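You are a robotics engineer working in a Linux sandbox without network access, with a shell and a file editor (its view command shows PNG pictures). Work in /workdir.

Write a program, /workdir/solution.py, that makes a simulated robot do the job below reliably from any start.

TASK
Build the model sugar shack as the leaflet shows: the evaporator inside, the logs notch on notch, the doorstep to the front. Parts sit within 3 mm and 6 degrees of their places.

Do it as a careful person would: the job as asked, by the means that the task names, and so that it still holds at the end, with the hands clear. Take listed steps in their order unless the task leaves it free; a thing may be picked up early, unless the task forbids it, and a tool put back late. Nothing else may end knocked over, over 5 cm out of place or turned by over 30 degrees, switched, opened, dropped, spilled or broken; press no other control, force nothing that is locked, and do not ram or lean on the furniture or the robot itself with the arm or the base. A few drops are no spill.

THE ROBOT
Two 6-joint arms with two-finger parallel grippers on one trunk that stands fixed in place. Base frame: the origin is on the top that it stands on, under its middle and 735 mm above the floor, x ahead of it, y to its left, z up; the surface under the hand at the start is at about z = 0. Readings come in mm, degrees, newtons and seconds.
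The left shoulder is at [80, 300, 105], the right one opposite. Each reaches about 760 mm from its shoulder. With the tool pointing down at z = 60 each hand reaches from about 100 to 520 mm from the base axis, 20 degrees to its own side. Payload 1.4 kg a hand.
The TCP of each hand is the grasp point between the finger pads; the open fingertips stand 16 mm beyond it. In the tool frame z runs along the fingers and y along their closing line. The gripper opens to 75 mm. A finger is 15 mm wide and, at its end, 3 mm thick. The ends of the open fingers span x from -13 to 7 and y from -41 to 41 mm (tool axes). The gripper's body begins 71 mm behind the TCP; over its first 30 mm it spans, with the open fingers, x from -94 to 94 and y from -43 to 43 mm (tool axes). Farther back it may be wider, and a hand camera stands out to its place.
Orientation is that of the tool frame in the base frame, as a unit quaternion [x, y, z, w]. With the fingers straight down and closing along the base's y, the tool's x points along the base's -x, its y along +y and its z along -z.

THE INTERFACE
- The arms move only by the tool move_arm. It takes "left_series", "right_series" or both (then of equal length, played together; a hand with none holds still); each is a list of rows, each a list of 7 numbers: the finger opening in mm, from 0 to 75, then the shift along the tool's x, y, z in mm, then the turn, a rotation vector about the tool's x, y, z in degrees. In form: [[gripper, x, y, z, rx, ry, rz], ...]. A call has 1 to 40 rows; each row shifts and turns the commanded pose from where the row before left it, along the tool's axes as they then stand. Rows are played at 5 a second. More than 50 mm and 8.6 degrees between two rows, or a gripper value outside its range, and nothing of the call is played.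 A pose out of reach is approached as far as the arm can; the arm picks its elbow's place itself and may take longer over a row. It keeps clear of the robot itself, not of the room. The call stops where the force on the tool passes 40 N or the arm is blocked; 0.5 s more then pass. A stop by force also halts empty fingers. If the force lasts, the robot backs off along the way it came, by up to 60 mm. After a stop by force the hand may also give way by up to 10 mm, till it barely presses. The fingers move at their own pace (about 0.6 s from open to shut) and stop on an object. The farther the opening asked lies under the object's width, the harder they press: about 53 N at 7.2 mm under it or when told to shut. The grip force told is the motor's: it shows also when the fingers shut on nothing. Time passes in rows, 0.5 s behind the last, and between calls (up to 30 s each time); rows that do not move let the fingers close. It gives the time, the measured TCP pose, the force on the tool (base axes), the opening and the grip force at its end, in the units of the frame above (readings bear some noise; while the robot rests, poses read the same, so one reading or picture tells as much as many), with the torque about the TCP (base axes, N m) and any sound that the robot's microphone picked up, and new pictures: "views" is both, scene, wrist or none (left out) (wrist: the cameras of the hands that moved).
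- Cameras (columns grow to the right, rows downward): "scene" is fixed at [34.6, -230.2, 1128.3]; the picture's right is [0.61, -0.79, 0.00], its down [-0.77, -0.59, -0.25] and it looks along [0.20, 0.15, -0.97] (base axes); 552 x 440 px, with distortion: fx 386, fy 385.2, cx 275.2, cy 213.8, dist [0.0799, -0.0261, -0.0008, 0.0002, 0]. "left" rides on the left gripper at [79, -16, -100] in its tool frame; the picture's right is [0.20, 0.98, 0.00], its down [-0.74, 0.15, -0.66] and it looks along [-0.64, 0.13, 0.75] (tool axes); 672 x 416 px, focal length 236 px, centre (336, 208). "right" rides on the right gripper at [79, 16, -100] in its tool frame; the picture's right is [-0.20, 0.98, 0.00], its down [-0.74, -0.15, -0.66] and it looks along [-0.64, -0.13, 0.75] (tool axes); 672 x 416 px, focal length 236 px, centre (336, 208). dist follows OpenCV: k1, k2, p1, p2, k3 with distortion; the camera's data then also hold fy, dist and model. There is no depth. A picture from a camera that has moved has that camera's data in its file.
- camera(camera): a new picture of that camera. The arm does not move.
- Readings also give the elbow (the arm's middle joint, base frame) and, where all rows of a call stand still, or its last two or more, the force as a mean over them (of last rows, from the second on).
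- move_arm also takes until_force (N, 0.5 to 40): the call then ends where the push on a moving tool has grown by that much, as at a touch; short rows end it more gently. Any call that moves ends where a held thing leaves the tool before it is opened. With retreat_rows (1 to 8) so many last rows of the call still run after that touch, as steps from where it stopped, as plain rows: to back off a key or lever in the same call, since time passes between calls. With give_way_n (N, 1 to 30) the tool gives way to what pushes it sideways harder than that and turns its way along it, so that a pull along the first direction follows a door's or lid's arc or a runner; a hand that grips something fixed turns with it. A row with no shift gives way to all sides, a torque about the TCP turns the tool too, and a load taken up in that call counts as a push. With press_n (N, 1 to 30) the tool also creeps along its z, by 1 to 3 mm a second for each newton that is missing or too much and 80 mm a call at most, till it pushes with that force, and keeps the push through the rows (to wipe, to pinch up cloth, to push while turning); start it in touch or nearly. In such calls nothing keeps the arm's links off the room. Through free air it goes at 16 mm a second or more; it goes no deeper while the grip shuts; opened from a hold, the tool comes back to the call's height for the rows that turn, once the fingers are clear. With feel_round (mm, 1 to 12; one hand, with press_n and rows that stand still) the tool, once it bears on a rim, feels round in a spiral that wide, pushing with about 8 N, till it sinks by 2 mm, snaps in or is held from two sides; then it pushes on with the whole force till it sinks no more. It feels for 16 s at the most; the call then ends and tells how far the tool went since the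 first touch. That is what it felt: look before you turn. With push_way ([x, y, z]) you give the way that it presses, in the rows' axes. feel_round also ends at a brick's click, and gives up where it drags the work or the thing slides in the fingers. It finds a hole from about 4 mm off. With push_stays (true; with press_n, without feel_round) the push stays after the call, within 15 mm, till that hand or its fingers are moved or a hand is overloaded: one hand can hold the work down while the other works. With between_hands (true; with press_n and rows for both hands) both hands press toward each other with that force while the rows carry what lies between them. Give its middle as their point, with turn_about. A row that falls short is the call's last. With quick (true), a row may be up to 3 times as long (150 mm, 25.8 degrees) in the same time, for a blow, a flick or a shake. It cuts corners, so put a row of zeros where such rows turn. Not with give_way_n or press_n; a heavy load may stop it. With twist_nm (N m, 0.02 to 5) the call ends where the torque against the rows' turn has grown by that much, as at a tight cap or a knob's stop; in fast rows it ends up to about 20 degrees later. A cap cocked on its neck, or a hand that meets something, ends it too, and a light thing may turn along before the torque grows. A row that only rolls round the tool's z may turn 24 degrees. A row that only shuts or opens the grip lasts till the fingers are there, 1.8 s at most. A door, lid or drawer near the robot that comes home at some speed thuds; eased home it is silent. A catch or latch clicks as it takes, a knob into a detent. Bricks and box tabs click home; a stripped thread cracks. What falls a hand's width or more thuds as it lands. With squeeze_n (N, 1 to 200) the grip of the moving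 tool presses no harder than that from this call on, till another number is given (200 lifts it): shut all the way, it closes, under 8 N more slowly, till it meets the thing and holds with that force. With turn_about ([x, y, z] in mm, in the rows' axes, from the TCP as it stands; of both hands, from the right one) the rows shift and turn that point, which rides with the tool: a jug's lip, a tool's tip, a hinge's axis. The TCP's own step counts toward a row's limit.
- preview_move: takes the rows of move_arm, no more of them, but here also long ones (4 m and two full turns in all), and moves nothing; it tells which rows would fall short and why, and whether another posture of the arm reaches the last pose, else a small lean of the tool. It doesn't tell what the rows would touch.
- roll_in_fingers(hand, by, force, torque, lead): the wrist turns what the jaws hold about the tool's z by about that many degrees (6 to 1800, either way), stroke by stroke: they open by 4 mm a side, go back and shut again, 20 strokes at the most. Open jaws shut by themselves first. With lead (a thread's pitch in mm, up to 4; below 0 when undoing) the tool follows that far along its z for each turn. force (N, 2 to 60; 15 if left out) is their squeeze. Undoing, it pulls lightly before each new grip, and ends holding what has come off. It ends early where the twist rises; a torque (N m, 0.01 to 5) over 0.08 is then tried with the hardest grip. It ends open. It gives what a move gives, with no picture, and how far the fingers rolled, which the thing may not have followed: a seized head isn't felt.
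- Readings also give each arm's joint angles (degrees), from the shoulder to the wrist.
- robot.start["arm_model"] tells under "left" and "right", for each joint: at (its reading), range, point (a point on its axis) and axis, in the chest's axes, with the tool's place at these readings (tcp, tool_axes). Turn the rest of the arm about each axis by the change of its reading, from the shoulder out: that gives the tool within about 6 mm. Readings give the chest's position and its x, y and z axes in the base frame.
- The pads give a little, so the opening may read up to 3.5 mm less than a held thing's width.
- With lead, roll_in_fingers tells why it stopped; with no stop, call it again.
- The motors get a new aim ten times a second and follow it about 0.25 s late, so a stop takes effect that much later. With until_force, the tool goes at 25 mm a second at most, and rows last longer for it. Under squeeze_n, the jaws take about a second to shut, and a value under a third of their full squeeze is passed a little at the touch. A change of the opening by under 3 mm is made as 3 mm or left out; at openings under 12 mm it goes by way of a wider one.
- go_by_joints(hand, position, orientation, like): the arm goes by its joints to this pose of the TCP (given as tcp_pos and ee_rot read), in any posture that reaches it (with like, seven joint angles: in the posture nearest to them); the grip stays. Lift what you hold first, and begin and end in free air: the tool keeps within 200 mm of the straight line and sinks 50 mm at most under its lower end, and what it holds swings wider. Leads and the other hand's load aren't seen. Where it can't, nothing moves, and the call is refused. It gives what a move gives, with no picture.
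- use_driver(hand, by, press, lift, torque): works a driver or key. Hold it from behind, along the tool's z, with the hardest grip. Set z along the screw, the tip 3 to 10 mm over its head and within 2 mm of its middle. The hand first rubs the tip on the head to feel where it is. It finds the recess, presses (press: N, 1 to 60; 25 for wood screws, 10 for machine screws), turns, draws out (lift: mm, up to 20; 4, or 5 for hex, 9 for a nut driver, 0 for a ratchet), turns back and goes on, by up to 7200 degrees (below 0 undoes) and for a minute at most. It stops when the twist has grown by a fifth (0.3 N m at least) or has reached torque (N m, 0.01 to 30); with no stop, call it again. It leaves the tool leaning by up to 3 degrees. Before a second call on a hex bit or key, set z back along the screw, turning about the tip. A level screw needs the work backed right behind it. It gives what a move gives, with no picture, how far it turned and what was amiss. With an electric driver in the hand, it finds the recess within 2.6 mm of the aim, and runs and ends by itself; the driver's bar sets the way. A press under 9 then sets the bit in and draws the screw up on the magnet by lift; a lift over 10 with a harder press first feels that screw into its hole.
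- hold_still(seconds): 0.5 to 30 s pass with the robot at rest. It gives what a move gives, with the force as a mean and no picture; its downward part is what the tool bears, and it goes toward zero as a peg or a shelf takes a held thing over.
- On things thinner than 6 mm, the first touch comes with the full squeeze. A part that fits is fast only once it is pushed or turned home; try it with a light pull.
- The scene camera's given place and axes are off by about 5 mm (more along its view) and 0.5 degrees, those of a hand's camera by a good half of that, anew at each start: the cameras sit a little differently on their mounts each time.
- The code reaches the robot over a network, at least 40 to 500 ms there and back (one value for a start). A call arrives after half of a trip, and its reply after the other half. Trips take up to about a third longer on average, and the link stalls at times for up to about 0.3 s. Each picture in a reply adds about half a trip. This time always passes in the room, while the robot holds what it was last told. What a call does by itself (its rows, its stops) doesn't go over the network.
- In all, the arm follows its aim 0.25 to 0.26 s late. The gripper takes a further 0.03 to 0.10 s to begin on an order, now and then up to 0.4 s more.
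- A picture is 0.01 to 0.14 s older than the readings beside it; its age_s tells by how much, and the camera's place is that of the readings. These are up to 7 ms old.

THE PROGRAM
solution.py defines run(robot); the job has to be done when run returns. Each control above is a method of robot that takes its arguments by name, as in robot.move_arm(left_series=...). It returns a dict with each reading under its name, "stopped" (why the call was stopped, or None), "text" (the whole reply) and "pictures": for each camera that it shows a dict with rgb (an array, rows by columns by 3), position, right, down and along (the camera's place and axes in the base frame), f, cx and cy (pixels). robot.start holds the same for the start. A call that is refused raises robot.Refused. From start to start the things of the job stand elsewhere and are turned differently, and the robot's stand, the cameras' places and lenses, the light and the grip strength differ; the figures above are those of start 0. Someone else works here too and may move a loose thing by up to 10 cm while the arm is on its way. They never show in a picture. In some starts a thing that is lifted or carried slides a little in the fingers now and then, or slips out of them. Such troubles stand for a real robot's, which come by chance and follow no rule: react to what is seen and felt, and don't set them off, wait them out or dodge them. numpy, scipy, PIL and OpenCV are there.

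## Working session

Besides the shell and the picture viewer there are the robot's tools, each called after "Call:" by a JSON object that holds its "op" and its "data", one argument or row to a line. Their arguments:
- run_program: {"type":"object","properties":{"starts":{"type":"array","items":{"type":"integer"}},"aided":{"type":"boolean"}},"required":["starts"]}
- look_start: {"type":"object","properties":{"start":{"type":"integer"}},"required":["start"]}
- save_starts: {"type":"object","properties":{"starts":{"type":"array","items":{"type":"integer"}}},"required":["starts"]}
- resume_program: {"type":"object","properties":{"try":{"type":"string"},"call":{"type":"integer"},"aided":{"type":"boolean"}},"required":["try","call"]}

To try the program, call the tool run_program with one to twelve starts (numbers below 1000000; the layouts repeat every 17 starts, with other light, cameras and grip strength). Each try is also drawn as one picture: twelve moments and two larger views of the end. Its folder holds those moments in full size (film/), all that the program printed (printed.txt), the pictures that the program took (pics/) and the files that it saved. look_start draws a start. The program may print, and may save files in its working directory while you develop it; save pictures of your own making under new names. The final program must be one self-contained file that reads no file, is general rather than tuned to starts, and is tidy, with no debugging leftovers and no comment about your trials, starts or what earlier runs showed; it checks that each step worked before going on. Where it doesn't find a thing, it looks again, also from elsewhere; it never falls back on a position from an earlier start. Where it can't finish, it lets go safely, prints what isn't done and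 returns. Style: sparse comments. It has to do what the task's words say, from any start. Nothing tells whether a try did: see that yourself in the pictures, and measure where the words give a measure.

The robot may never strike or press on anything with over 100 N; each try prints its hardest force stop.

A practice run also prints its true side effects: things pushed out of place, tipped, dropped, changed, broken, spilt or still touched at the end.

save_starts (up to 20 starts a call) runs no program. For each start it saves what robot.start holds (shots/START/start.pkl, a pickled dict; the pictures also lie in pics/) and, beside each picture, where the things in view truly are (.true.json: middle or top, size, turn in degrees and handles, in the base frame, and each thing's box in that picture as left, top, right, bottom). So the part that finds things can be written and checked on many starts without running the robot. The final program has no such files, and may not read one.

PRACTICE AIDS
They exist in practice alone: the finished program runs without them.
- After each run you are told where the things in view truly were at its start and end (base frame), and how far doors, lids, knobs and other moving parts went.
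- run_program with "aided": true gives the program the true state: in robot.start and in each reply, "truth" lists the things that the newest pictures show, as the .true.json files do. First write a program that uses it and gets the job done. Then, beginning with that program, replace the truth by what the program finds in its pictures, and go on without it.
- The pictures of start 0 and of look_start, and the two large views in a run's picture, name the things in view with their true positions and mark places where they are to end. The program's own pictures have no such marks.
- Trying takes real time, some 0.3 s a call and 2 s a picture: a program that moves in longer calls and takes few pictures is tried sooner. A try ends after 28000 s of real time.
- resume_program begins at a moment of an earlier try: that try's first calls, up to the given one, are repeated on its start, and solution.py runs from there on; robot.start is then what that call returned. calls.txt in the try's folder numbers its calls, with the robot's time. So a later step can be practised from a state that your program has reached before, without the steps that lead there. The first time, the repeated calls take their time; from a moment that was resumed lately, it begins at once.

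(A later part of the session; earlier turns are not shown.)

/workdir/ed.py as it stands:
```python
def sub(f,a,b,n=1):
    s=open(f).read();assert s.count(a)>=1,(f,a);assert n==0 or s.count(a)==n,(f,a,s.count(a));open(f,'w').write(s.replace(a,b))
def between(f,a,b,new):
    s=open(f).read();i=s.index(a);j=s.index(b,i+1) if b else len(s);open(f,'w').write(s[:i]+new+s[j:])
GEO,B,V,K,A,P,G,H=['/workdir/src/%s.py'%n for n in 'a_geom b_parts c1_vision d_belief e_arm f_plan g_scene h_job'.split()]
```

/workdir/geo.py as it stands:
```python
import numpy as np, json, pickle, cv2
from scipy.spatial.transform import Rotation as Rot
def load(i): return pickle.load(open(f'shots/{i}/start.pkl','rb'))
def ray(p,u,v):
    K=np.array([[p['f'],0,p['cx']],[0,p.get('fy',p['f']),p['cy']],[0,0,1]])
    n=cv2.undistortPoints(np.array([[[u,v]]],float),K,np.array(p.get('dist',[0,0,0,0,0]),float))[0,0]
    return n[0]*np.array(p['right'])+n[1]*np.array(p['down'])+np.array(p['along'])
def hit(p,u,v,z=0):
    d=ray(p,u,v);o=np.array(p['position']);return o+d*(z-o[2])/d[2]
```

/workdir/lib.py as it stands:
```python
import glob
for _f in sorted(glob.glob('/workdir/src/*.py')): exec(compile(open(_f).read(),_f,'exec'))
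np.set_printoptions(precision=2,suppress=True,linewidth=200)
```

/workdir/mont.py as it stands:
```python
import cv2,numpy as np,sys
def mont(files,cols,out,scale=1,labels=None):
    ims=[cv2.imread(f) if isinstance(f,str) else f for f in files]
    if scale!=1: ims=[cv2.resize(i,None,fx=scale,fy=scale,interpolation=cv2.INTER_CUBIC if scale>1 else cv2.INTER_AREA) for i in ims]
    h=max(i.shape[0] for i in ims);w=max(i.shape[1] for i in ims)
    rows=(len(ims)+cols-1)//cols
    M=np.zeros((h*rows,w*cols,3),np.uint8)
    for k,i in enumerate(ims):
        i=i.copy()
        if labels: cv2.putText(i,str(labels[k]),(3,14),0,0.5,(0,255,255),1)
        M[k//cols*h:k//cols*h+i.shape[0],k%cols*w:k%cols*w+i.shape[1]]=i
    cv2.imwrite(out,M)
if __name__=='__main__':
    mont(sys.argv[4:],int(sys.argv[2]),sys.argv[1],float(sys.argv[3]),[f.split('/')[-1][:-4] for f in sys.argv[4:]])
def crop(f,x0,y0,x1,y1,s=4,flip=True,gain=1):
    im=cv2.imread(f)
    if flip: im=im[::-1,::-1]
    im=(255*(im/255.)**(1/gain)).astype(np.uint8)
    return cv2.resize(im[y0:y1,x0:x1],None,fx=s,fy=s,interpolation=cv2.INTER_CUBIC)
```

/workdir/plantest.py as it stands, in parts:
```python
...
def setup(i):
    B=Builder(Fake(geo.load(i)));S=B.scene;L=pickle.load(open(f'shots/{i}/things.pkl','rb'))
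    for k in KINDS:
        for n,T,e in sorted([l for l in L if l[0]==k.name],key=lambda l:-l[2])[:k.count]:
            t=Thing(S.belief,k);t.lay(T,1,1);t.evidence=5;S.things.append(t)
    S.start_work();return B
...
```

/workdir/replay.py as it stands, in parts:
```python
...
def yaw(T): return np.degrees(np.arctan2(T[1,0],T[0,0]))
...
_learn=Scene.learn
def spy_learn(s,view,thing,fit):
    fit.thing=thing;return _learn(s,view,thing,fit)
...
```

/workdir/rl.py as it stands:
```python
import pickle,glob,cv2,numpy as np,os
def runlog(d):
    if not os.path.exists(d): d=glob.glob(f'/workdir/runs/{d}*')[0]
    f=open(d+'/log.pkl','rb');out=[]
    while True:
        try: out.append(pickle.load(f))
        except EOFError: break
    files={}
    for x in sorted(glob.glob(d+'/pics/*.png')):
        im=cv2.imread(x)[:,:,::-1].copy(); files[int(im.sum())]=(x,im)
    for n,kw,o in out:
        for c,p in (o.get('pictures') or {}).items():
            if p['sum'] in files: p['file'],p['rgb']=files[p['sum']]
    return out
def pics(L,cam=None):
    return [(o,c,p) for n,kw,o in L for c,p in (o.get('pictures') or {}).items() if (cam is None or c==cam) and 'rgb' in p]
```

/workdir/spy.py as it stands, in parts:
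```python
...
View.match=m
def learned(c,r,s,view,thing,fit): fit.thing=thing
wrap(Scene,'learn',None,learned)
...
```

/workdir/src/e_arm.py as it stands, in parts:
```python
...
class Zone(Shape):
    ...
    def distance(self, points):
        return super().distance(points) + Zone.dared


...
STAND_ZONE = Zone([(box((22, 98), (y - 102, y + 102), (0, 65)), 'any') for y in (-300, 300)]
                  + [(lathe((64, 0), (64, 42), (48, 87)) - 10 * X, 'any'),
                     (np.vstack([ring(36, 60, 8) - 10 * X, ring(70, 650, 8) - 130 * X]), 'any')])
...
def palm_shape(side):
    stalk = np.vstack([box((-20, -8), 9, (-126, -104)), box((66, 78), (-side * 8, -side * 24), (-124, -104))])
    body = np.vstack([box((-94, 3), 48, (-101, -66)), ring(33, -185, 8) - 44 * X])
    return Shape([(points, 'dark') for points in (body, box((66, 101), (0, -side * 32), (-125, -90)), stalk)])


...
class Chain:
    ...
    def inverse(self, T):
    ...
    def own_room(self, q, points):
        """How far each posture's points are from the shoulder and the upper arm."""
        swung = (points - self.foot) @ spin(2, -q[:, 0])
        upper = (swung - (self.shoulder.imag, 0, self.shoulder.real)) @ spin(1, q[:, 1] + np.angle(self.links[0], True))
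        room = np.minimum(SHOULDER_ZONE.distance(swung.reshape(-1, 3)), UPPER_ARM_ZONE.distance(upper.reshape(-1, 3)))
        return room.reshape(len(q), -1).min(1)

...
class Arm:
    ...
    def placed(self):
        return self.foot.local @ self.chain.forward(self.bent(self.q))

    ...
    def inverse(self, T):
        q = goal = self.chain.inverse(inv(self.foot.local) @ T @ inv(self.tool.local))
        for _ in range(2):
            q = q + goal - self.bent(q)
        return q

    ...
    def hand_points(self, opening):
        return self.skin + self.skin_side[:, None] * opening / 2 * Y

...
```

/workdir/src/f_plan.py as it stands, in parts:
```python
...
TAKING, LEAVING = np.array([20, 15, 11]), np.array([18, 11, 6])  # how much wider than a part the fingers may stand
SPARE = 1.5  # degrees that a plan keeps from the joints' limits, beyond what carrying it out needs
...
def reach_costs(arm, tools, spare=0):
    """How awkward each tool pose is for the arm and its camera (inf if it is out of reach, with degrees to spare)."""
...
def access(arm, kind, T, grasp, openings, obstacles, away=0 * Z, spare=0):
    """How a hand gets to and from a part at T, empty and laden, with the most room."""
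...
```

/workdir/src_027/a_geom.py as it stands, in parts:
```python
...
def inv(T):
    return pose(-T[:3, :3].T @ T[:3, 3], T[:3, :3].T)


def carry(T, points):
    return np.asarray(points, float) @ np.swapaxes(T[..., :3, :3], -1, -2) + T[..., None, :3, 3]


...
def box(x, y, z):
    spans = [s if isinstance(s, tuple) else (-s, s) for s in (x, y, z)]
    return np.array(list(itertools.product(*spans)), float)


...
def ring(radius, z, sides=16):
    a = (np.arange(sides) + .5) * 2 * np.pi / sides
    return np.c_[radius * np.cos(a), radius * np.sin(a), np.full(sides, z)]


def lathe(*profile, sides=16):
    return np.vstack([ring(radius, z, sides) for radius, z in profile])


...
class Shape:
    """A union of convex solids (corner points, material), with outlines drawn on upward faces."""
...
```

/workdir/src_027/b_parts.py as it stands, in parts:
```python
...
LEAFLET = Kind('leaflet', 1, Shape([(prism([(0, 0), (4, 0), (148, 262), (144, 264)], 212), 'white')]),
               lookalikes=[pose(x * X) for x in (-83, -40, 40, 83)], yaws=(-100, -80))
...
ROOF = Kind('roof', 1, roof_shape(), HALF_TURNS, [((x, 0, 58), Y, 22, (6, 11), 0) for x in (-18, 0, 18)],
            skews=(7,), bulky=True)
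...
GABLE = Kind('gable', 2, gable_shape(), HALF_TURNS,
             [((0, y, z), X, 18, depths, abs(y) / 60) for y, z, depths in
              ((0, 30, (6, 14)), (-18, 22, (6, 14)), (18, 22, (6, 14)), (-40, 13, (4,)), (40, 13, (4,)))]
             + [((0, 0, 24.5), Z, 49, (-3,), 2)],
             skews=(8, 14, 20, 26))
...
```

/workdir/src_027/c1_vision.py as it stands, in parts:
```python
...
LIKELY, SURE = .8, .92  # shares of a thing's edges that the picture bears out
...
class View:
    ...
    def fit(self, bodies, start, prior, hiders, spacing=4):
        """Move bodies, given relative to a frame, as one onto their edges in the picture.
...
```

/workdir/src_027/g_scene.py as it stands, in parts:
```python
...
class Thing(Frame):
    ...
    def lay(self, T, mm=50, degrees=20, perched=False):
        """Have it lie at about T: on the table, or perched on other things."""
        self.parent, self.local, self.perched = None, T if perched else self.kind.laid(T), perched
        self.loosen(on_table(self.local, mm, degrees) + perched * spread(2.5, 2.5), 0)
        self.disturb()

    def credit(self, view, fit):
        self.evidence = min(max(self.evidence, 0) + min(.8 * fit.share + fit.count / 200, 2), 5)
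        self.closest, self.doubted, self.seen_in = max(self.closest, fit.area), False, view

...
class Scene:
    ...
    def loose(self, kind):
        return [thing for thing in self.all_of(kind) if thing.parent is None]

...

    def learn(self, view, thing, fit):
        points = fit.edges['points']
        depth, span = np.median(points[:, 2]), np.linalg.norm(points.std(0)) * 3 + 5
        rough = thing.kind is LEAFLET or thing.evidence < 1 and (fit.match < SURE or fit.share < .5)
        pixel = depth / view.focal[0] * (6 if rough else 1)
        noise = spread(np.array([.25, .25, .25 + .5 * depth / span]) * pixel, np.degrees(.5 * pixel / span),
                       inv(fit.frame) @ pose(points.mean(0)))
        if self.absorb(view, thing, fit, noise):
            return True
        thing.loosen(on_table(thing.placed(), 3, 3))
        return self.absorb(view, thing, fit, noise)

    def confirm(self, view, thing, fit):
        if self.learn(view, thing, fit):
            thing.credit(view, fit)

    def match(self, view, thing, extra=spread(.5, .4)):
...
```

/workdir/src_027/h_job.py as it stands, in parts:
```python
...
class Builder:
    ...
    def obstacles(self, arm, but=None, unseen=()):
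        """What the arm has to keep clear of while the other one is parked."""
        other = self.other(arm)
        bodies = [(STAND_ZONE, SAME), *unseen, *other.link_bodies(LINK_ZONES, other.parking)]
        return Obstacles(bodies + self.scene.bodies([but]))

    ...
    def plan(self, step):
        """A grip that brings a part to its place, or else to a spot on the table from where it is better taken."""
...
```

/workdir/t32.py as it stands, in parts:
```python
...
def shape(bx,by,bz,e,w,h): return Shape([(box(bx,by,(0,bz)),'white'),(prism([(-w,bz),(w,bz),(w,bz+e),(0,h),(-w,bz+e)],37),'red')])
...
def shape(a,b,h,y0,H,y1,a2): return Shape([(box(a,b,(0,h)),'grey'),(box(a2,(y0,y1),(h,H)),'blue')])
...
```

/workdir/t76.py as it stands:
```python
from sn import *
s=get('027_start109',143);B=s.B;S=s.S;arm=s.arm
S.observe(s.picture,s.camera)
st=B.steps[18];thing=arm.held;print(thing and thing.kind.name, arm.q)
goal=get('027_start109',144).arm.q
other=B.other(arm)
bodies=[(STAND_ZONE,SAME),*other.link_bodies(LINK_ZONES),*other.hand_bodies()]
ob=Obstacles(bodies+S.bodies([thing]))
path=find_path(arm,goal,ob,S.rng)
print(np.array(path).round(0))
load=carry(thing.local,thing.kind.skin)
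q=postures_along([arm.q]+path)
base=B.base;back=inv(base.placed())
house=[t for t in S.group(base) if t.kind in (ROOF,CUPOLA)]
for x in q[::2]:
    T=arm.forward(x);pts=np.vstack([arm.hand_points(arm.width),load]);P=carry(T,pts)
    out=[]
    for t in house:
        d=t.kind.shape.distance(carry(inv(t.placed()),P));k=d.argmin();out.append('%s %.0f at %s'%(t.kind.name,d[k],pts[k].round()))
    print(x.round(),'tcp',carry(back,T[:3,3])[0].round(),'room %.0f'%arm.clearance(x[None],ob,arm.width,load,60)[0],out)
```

```bash
cd /workdir; cat > t78.py <<'E'
from plantest import *
B=setup(5);S=B.scene
print([(t.kind.name[:3],*t.placed()[:2,3].round().astype(int).tolist(),round(yaw(t.placed()))) for t in S.things])
for st in B.steps:
    for tries in range(5):
        g=B.plan(st)
        if st.kind is GABLE:
            arm=g.arm;T=g.thing.placed()@g.pick;q=arm.inverse(T)
            w=access(arm,st.kind,g.thing.placed(),g.pick,g.span+TAKING,B.obstacles(arm,g.thing))
            print(g.cost,g.thing.placed()[:3,3],g.grasp[:3,3],g.width,g.span,'q',q,'room',w.room,w.cost,w.rise,w.lift,reach_costs(arm,T[None],SPARE),g.spot is not None)
            for t in S.things:
                if t is not g.thing:
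                    pts=arm.hand_points(w.opening);d=t.kind.shape.distance(carry(inv(t.placed())@T,pts))-arm.padding
                    if d.min()<15: print('   ',t.kind.name,d.min(),pts[d.argmin()])
            P=carry(T,pts);print('  table',(P[:,2]-arm.padding).min(),pts[(P[:,2]-arm.padding).argmin()],'own',arm.chain.own_room(q[None],P[None]),'stand',(STAND_ZONE.distance(P)-arm.padding).min(),pts[STAND_ZONE.distance(P).argmin()])
        if g.spot is None: g.thing.parent,g.thing.local=B.base,st.seat;break
        g.thing.lay(g.spot,1,1);st.thing=g.thing
    if st.kind is ROOF: break
E
python3 t78.py; grep -h "PLAN gable" runs/02[35]_start{5,22}/trace.txt 2>/dev/null; ls runs | tail -60
```

```text
[('lea', 557, 64, -89), ('bas', 162, -35, -88), ('roo', 393, 40, -79), ('cup', 494, -323, 125), ('bar', 390, -279, -85), ('doo', 292, -160, 33), ('gab', 130, -308, 177), ('gab', 651, -375, -122), ('eva', 239, -249, -166), ('chi', 370, -430, 153), ('lon', 411, 250, 90), ('lon', 356, 252, 100), ('lon', 516, 238, -92), ('lon', 468, 245, -89), ('lon', 275, 176, 101), ('lon', 210, 230, 98), ('sho', 468, 363, 174), ('sho', 462, 469, -179), ('sho', 455, 416, -10), ('sho', 260, 346, -176), ('sho', 274, 448, 157), ('sho', 312, 387, -177)]
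1.749675657977984 [ 650.76 -374.75    0.  ] [-0.   -1.29 31.53] 18 18.0 q [  3.86  53.21  53.01  35.92  72.33 -22.14] room 7.5 0 44 22 [0.87] False
  table 14.775864528528537 [  7. -22.  16.] own [176.06] stand 414.66903562429434 [ 101.    0. -125.]
5.029106946881845 [ 130. -308.    0.] [-0. 40. 25.] 18 30.0 q [ 37.07 -14.99 144.01  67.77  78.93 -57.8 ] room 0.8729251334756398 2.7145328823234864 29 29 [1.15] True
  table 1.2037561487031496 [-6.  23.5 16. ] own [-0.08] stand 5.174382733649014 [ -6.  -23.5  16. ]
0.09597031918260386 [ 218.66 -325.32    0.  ] [ 0.    0.35 31.97] 18 18.0 q [ 17.84  -2.06 130.74  60.52  93.39 -19.43] room 7.5 0 44 22 [0.03] False
  table 15.170802391827504 [ -6. -22.  16.] own [26.47] stand 67.10193611231185 [ 83.5   0.  -90. ]
 PLAN gable right cost 1.7 at [ 652. -373.   -0.] grasp [ -0. -19.  24.] w 18 18.0 tilt 30 spot None cpu 0.2
 PLAN gable right cost 3.1 at [ 126. -308.   -0.] grasp [  0. -44.  24.] w 18 26.4 tilt 24 spot [ 246. -298.    0.] cpu 2.0
 PLAN gable right cost 0.1 at [ 247. -298.    0.] grasp [ 0. -0. 32.] w 18 18.0 tilt 10 spot None cpu 0.0
 PLAN gable right cost 1.5 at [ 654. -374.    0.] grasp [ -0. -19.  24.] w 18 18.0 tilt 30 spot None cpu 0.1
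 PLAN gable right cost 3.1 at [ 129. -307.   -0.] grasp [  0. -44.  24.] w 18 26.4 tilt 24 spot [ 318. -307.    0.] cpu 3.4
 PLAN gable right cost 0.1 at [ 320. -306.    0.] grasp [ 0.  0. 32.] w 18 18.0 tilt 10 spot None cpu 0.0
022_start0
022_start1
022_start10
022_start12
022_start13
022_start15
022_start16
022_start2
022_start3
022_start5
022_start7
022_start9
023_start0
023_start10
023_start11
023_start12
023_start14
023_start15
023_start16
023_start3
023_start4
023_start5
023_start6
023_start8
025_start18
025_start19
025_start21
025_start22
025_start23
025_start24
025_start25
025_start26
025_start29
025_start30
025_start31
025_start32
026_start34
026_start36
026_start37
026_start38
026_start40
026_start41
026_start42
026_start43
026_start44
026_start45
026_start46
026_start50
027_start100
027_start101
027_start102
027_start103
027_start104
027_start105
027_start106
027_start107
027_start108
027_start109
027_start110
027_start111
```

```bash
cd /workdir; cat > t79.py <<'E'
from plantest import *
import lib
B=setup(5);S=B.scene
for st in B.steps[:15]:
    t=S.loose(st.kind)[0] if st.kind is not GABLE else max(S.loose(GABLE),key=lambda t:t.local[0,3]);t.parent,t.local=B.base,st.seat
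t=S.loose(GABLE)[0];arm=B.arms[1]
for k,g in enumerate(GABLE.grips):
    T=t.placed()@g.pick;c=reach_costs(arm,T[None],SPARE)[0]
    if c<3:
        q=arm.inverse(T);pts=arm.hand_points(g.span+11);P=carry(T,pts)
        own=np.array([arm.chain.own_room(q[None],p[None,None])[0] for p in P[::3]])
        w=access(arm,GABLE,t.placed(),g.pick,g.span+TAKING,B.obstacles(arm,t),spare=SPARE)
        print(k,'reach %.1f grip %.1f'%(c,g.cost),g.grasp[:3,3].round(),g.span,'own %.1f'%own.min(),pts[::3][own.argmin()].round(),'room %.1f'%w.room,'table %.1f'%(P[:,2]-arm.padding).min(),'stand %.1f'%(STAND_ZONE.distance(P)-arm.padding).min())
E
python3 t79.py | sort -k3 -n | awk '$0!~/room 0.0/ || 1' | head -40
```

```text
1355 reach 0.0 grip 0.7 [  0. -42.  25.] 18.0 own -8.1 [  66.   32. -108.] room 0.0 table 8.0 stand -2.9
1679 reach 0.0 grip 0.7 [ 0. 42. 25.] 18.0 own -1.5 [  3. -39. -66.] room 0.0 table 8.0 stand -8.1
1225 reach 0.1 grip 0.3 [ 0. 19. 24.] 18.0 own -8.7 [  3. -48. -75.] room 0.0 table 6.8 stand -12.6
1364 reach 0.1 grip 0.7 [  0. -44.  24.] 18.0 own -14.8 [  66.   32. -108.] room 0.0 table 7.2 stand -4.2
1688 reach 0.1 grip 0.7 [ 0. 44. 24.] 18.0 own 7.3 [  7. -32. -50.] room 0.0 table 7.2 stand -9.7
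577 reach 0.1 grip 0.3 [  0. -19.  24.] 18.0 own -10.9 [  3.  48. -84.] room 0.0 table 6.8 stand -5.3
1198 reach 0.2 grip 0.5 [ 0. 20. 32.] 18.0 own -16.6 [  3. -48. -75.] room 0.0 table 15.0 stand -7.2
1207 reach 0.2 grip 0.3 [ 0. 18. 24.] 18.0 own -19.5 [  3. -48. -75.] room 0.0 table 7.2 stand -9.4
1216 reach 0.2 grip 0.5 [ 0. 21. 31.] 18.0 own -8.6 [  7. -39. -56.] room 0.0 table 14.3 stand -10.5
1243 reach 0.3 grip 0.3 [ 0. 19. 24.] 18.0 own -2.9 [  7. -39. -56.] room 0.0 table 6.9 stand -14.3
1373 reach 0.3 grip 0.7 [  0. -46.  23.] 18.0 own -18.5 [ 75.  32. -90.] room 0.0 table 6.5 stand -4.6
1670 reach 0.3 grip 0.7 [-0. 40. 25.] 18.0 own -15.6 [  3. -48. -75.] room 0.0 table 9.0 stand -6.0
1697 reach 0.3 grip 0.7 [ 0. 46. 23.] 18.0 own 8.6 [ 75.   0. -90.] room 0.0 table 6.5 stand -10.9
568 reach 0.3 grip 0.5 [  0. -21.  31.] 18.0 own -12.4 [  3.  39. -66.] room 0.0 table 14.3 stand -4.3
595 reach 0.3 grip 0.3 [  0. -19.  24.] 18.0 own -16.7 [  75.   32. -125.] room 0.0 table 6.9 stand -12.1
811 reach 0.3 grip 0.3 [  0. -17.  24.] 18.0 own -19.4 [  3. -48. -75.] room 0.0 table 6.9 stand -20.9
1027 reach 0.4 grip 0.3 [ 0. 17. 24.] 18.0 own -25.8 [  3.  48. -84.] room 0.0 table 6.9 stand -15.1
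1234 reach 0.4 grip 0.5 [ 0. 23. 31.] 18.0 own 0.1 [  7. -32. -50.] room 0.0 table 13.8 stand -13.0
145 reach 0.4 grip 0.0 [ 0. -1. 32.] 18.0 own -22.0 [  3.  48. -84.] room 0.0 table 14.8 stand -5.1
1672 reach 0.4 grip 1.2 [-0. 40. 25.] 22.8 own -5.0 [  3. -48. -75.] room 0.0 table 6.3 stand -1.8
361 reach 0.4 grip 0.0 [ 0.  1. 32.] 18.0 own -21.5 [  3. -48. -75.] room 0.0 table 14.8 stand -10.9
550 reach 0.4 grip 0.5 [  0. -20.  32.] 18.0 own -18.9 [  3.  39. -66.] room 0.0 table 15.0 stand -0.6
559 reach 0.4 grip 0.3 [  0. -18.  24.] 18.0 own -22.0 [  3.  48. -84.] room 0.0 table 7.2 stand -4.0
586 reach 0.4 grip 0.5 [  0. -23.  31.] 18.0 own -17.4 [  66.   32. -108.] room 0.0 table 13.8 stand -6.6
1045 reach 0.5 grip 0.3 [ 0. 17. 24.] 18.0 own -17.8 [  3.  48. -84.] room 0.0 table 7.4 stand -15.7
1209 reach 0.5 grip 0.8 [ 0. 18. 24.] 22.8 own -10.9 [  3. -39. -66.] room 0.0 table 4.5 stand -6.8
1261 reach 0.5 grip 0.3 [ 0. 19. 24.] 18.0 own 5.7 [  66.    0. -108.] room 0.0 table 7.4 stand -15.1
1346 reach 0.5 grip 0.7 [ -0. -40.  25.] 18.0 own -17.3 [  3.  48. -84.] room 0.0 table 9.0 stand -1.8
1348 reach 0.5 grip 1.2 [ -0. -40.  25.] 22.8 own -10.2 [  3.  39. -66.] room 0.0 table 6.3 stand 3.1
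1357 reach 0.5 grip 1.2 [  0. -42.  25.] 22.8 own -5.1 [  7.  41. -56.] room 0.0 table 5.3 stand 2.3
1490 reach 0.5 grip 0.7 [  0. -32.  22.] 18.0 own -19.8 [  3. -44. -88.] room 0.0 table 6.1 stand -23.1
1598 reach 0.5 grip 0.7 [ 0. 32. 22.] 18.0 own -23.1 [  3.  48. -84.] room 0.0 table 6.1 stand -16.6
163 reach 0.5 grip 0.0 [ 0. -1. 32.] 18.0 own -17.7 [  7.  39. -56.] room 0.0 table 14.9 stand -12.9
1680 reach 0.5 grip 1.2 [ 0. 42. 25.] 22.8 own -6.4 [  3. -48. -75.] room 0.0 table 5.3 stand -15.3
1681 reach 0.5 grip 1.2 [ 0. 42. 25.] 22.8 own -0.3 [  7. -41. -56.] room 0.0 table 5.3 stand -4.2
379 reach 0.5 grip 0.0 [ 0.  1. 32.] 18.0 own -11.9 [  3. -39. -66.] room 0.0 table 14.9 stand -13.4
561 reach 0.5 grip 0.8 [  0. -18.  24.] 22.8 own -14.6 [  3.  39. -66.] room 0.0 table 4.5 stand 0.2
613 reach 0.5 grip 0.3 [  0. -19.  24.] 18.0 own -19.2 [ 66.  32. -90.] room 0.0 table 7.4 stand -14.0
784 reach 0.5 grip 0.5 [  0. -15.  31.] 18.0 own -31.3 [  3. -48. -75.] room 0.0 table 14.3 stand -10.3
793 reach 0.5 grip 0.3 [  0. -17.  24.] 18.0 own -28.3 [  3. -48. -75.] room 0.0 table 6.8 stand -15.0
```

```bash
cd /workdir; python3 - <<'E'
from ed import *
sub(A,"""    body = np.vstack([box((-94, 3), 48, (-101, -66)), ring(33, -185, 8) - 44 * X])
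    return Shape([(points, 'dark') for points in (body, box((66, 101), (0, -side * 32), (-125, -90)), stalk)])
""","""    body = np.vstack([box((-94, -44), 43, (-101, -71)), lathe((33, -84), (33, -185), sides=8) - 44 * X])
    return Shape([(points, 'dark') for points in
                  (box((-92, 3), 48, (-84, -66)), body, box((66, 101), (0, -side * 32), (-125, -90)), stalk)])
""")
sub(G,"""    def learn(self, view, thing, fit):
        points = fit.edges['points']
        depth, span = np.median(points[:, 2]), np.linalg.norm(points.std(0)) * 3 + 5
        rough = thing.kind is LEAFLET or thing.evidence < 1 and (fit.match < SURE or fit.share < .5)
""","""    def learn(self, view, thing, fit, rough=False):
        points = fit.edges['points']
        depth, span = np.median(points[:, 2]), np.linalg.norm(points.std(0)) * 3 + 5
""")
sub(G,"""        if self.learn(view, thing, fit):
            thing.credit(view, fit)
""","""        rough = thing.kind is LEAFLET or thing.evidence < 1 and (fit.match < SURE or fit.share < .5)
        if self.learn(view, thing, fit, rough):
            thing.credit(view, fit)
""")
sub('spy.py',"def learned(c,r,s,view,thing,fit):","def learned(c,r,s,view,thing,fit,*a):")
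E
python3 t78.py | tail -6; python3 t73.py; python3 t76.py | cut -c1-150; python3 -c "
from plantest import *
B=setup(5);print(len(B.arms[0].skin))"
```

```text
  table 14.775864528528537 [  7. -22.  16.] own [176.06] stand 414.66903562429434 [ 101.    0. -125.]
3.0331872811183 [ 130. -308.    0.] [  0.   -44.1   24.28] 18 26.4 q [-48.92  -5.54 142.55  67.25  88.25  39.95] room 2.1119945884545004 0.8398103377892826 22 22 [0.9] True
    base 14.368530605490733 [-92.  -43.7 -62. ]
  table 2.112011829425395 [ -6.  -21.7  16. ] own [3.11] stand 4.055154959241406 [-54.33  42.7  -50.  ]
0.09597031918260386 [299.64 -49.85   0.  ] [ 0.    0.35 31.97] 18 18.0 q [-34.22  16.26 109.34  52.64 100.01 -97.07] room 7.5 0 44 22 [0.03] False
  table 15.170802391827504 [ -6. -22.  16.] own [203.94] stand 160.01816653911806 [  3. -48. -66.]
[400.57 129.35   0.  ] -83.20679358740405
[366.35  94.77 109.48] [360.68 139.64 110.59] (np.float64(45.239558812172405), np.float64(179.6869061474107))
[ 38.48  28.6   72.16  79.21  89.55 -45.23] [ 15.56   5.45 105.4   63.94  78.27 112.1 ] [8.79 5.9 ]
seat [367.28 121.35  76.  ]
16 3 tcp z [102. 127. 127. 127. 129. 129. 129.] 
 room [10. 25. 25. 25. 25. 25. 24.]
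22 3 tcp z [108. 133. 133. 134. 135. 136. 135.] 
 room [15. 25. 25. 25. 25. 25. 25.]
29 3 tcp z [115. 138. 137. 139. 141. 142. 133.] 
 room [21. 25. 25. 25. 25. 25. 25.]
1264Traceback (most recent call last):
  File "/workdir/t76.py", line 3, in <module>
    S.observe(s.picture,s.camera)
    ~~~~~~~~~^^^^^^^^^^^^^^^^^^^^
  File "/workdir/src/g_scene.py", line 276, in observe
    fit = self.track(view, thing, thing in focus or bool(kinds) and kind.count == 1)
  File "/workdir/src/g_scene.py", line 231, in track
    self.confirm(view, thing, fit)
    ~~~~~~~~~~~~^^^^^^^^^^^^^^^^^^
  File "/workdir/src/g_scene.py", line 152, in confirm
    if self.learn(view, thing, fit, rough):
       ~~~~~~~~~~^^^^^^^^^^^^^^^^^^^^^^^^^
TypeError: spy_learn() takes 4 positional arguments but 5 were given
```

```bash
cd /workdir; grep -n "spy_learn" -B1 -A4 replay.py; sed -i 's/def spy_learn(s,view,thing,fit)/def spy_learn(s,view,thing,fit,*a)/' replay.py; grep -n "spy_learn" -A2 replay.py; ls runs/025_start18/snap | wc -l; ls runs/027_start103/snap | wc -l; grep -n "STEP 1[2-5]\|TROUBLE" runs/027_start103/trace.txt | head -20; cat snap.py
```

```text
51-_learn=Scene.learn
52:def spy_learn(s,view,thing,fit):
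53-    fit.thing=thing;return _learn(s,view,thing,fit)
54:Scene.learn=spy_learn
55-def play(i,keep=False):
56-    st,shots=survey(i);S=Scene(Fake(st));rec=[]
57-    for a in S.arms: S.calibrate(a,st['pictures'][a.side])
58-    S.observe(st['pictures']['scene'],S.overhead,[LEAFLET])
52:def spy_learn(s,view,thing,fit,*a):
53-    fit.thing=thing;return _learn(s,view,thing,fit)
54:Scene.learn=spy_learn
55-def play(i,keep=False):
56-    st,shots=survey(i);S=Scene(Fake(st));rec=[]
170
125
905:STEP 12 long log t489 call 511
978:STEP 13 long log t527 call 552
1162: TROUBLE the long log does not go into its place call 659
1163:STEP 13 long log t620 call 659
1328: TROUBLE the long log does not go into its place call 758
1333: TROUBLE the left arm stopped: it fell short call 762
1334:STEP 13 long log t707 call 762
import pickle,numpy as np,glob,io,os,cv2
def dump(g,obj,path):
    names={id(v):k for k,v in g.items() if isinstance(v,(g['Kind'],g['Shape'],type)) and k[0]!='_' and (k.isupper() or k in('Builder','Scene','Thing','Arm','Chain','Frame','Belief','Step','Shape','Kind'))}
    class P(pickle.Pickler):
        def persistent_id(s,o):
            if id(o) in names: return names[id(o)]
            if isinstance(o,g['View']) or type(o).__name__=='Count': return 'none'
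    with open(path,'wb') as f: P(f,4).dump(obj)
def load(g,path):
    class U(pickle.Unpickler):
        def persistent_load(s,k): return None if k=='none' else g[k]
    with open(path,'rb') as f: return U(f).load()
```

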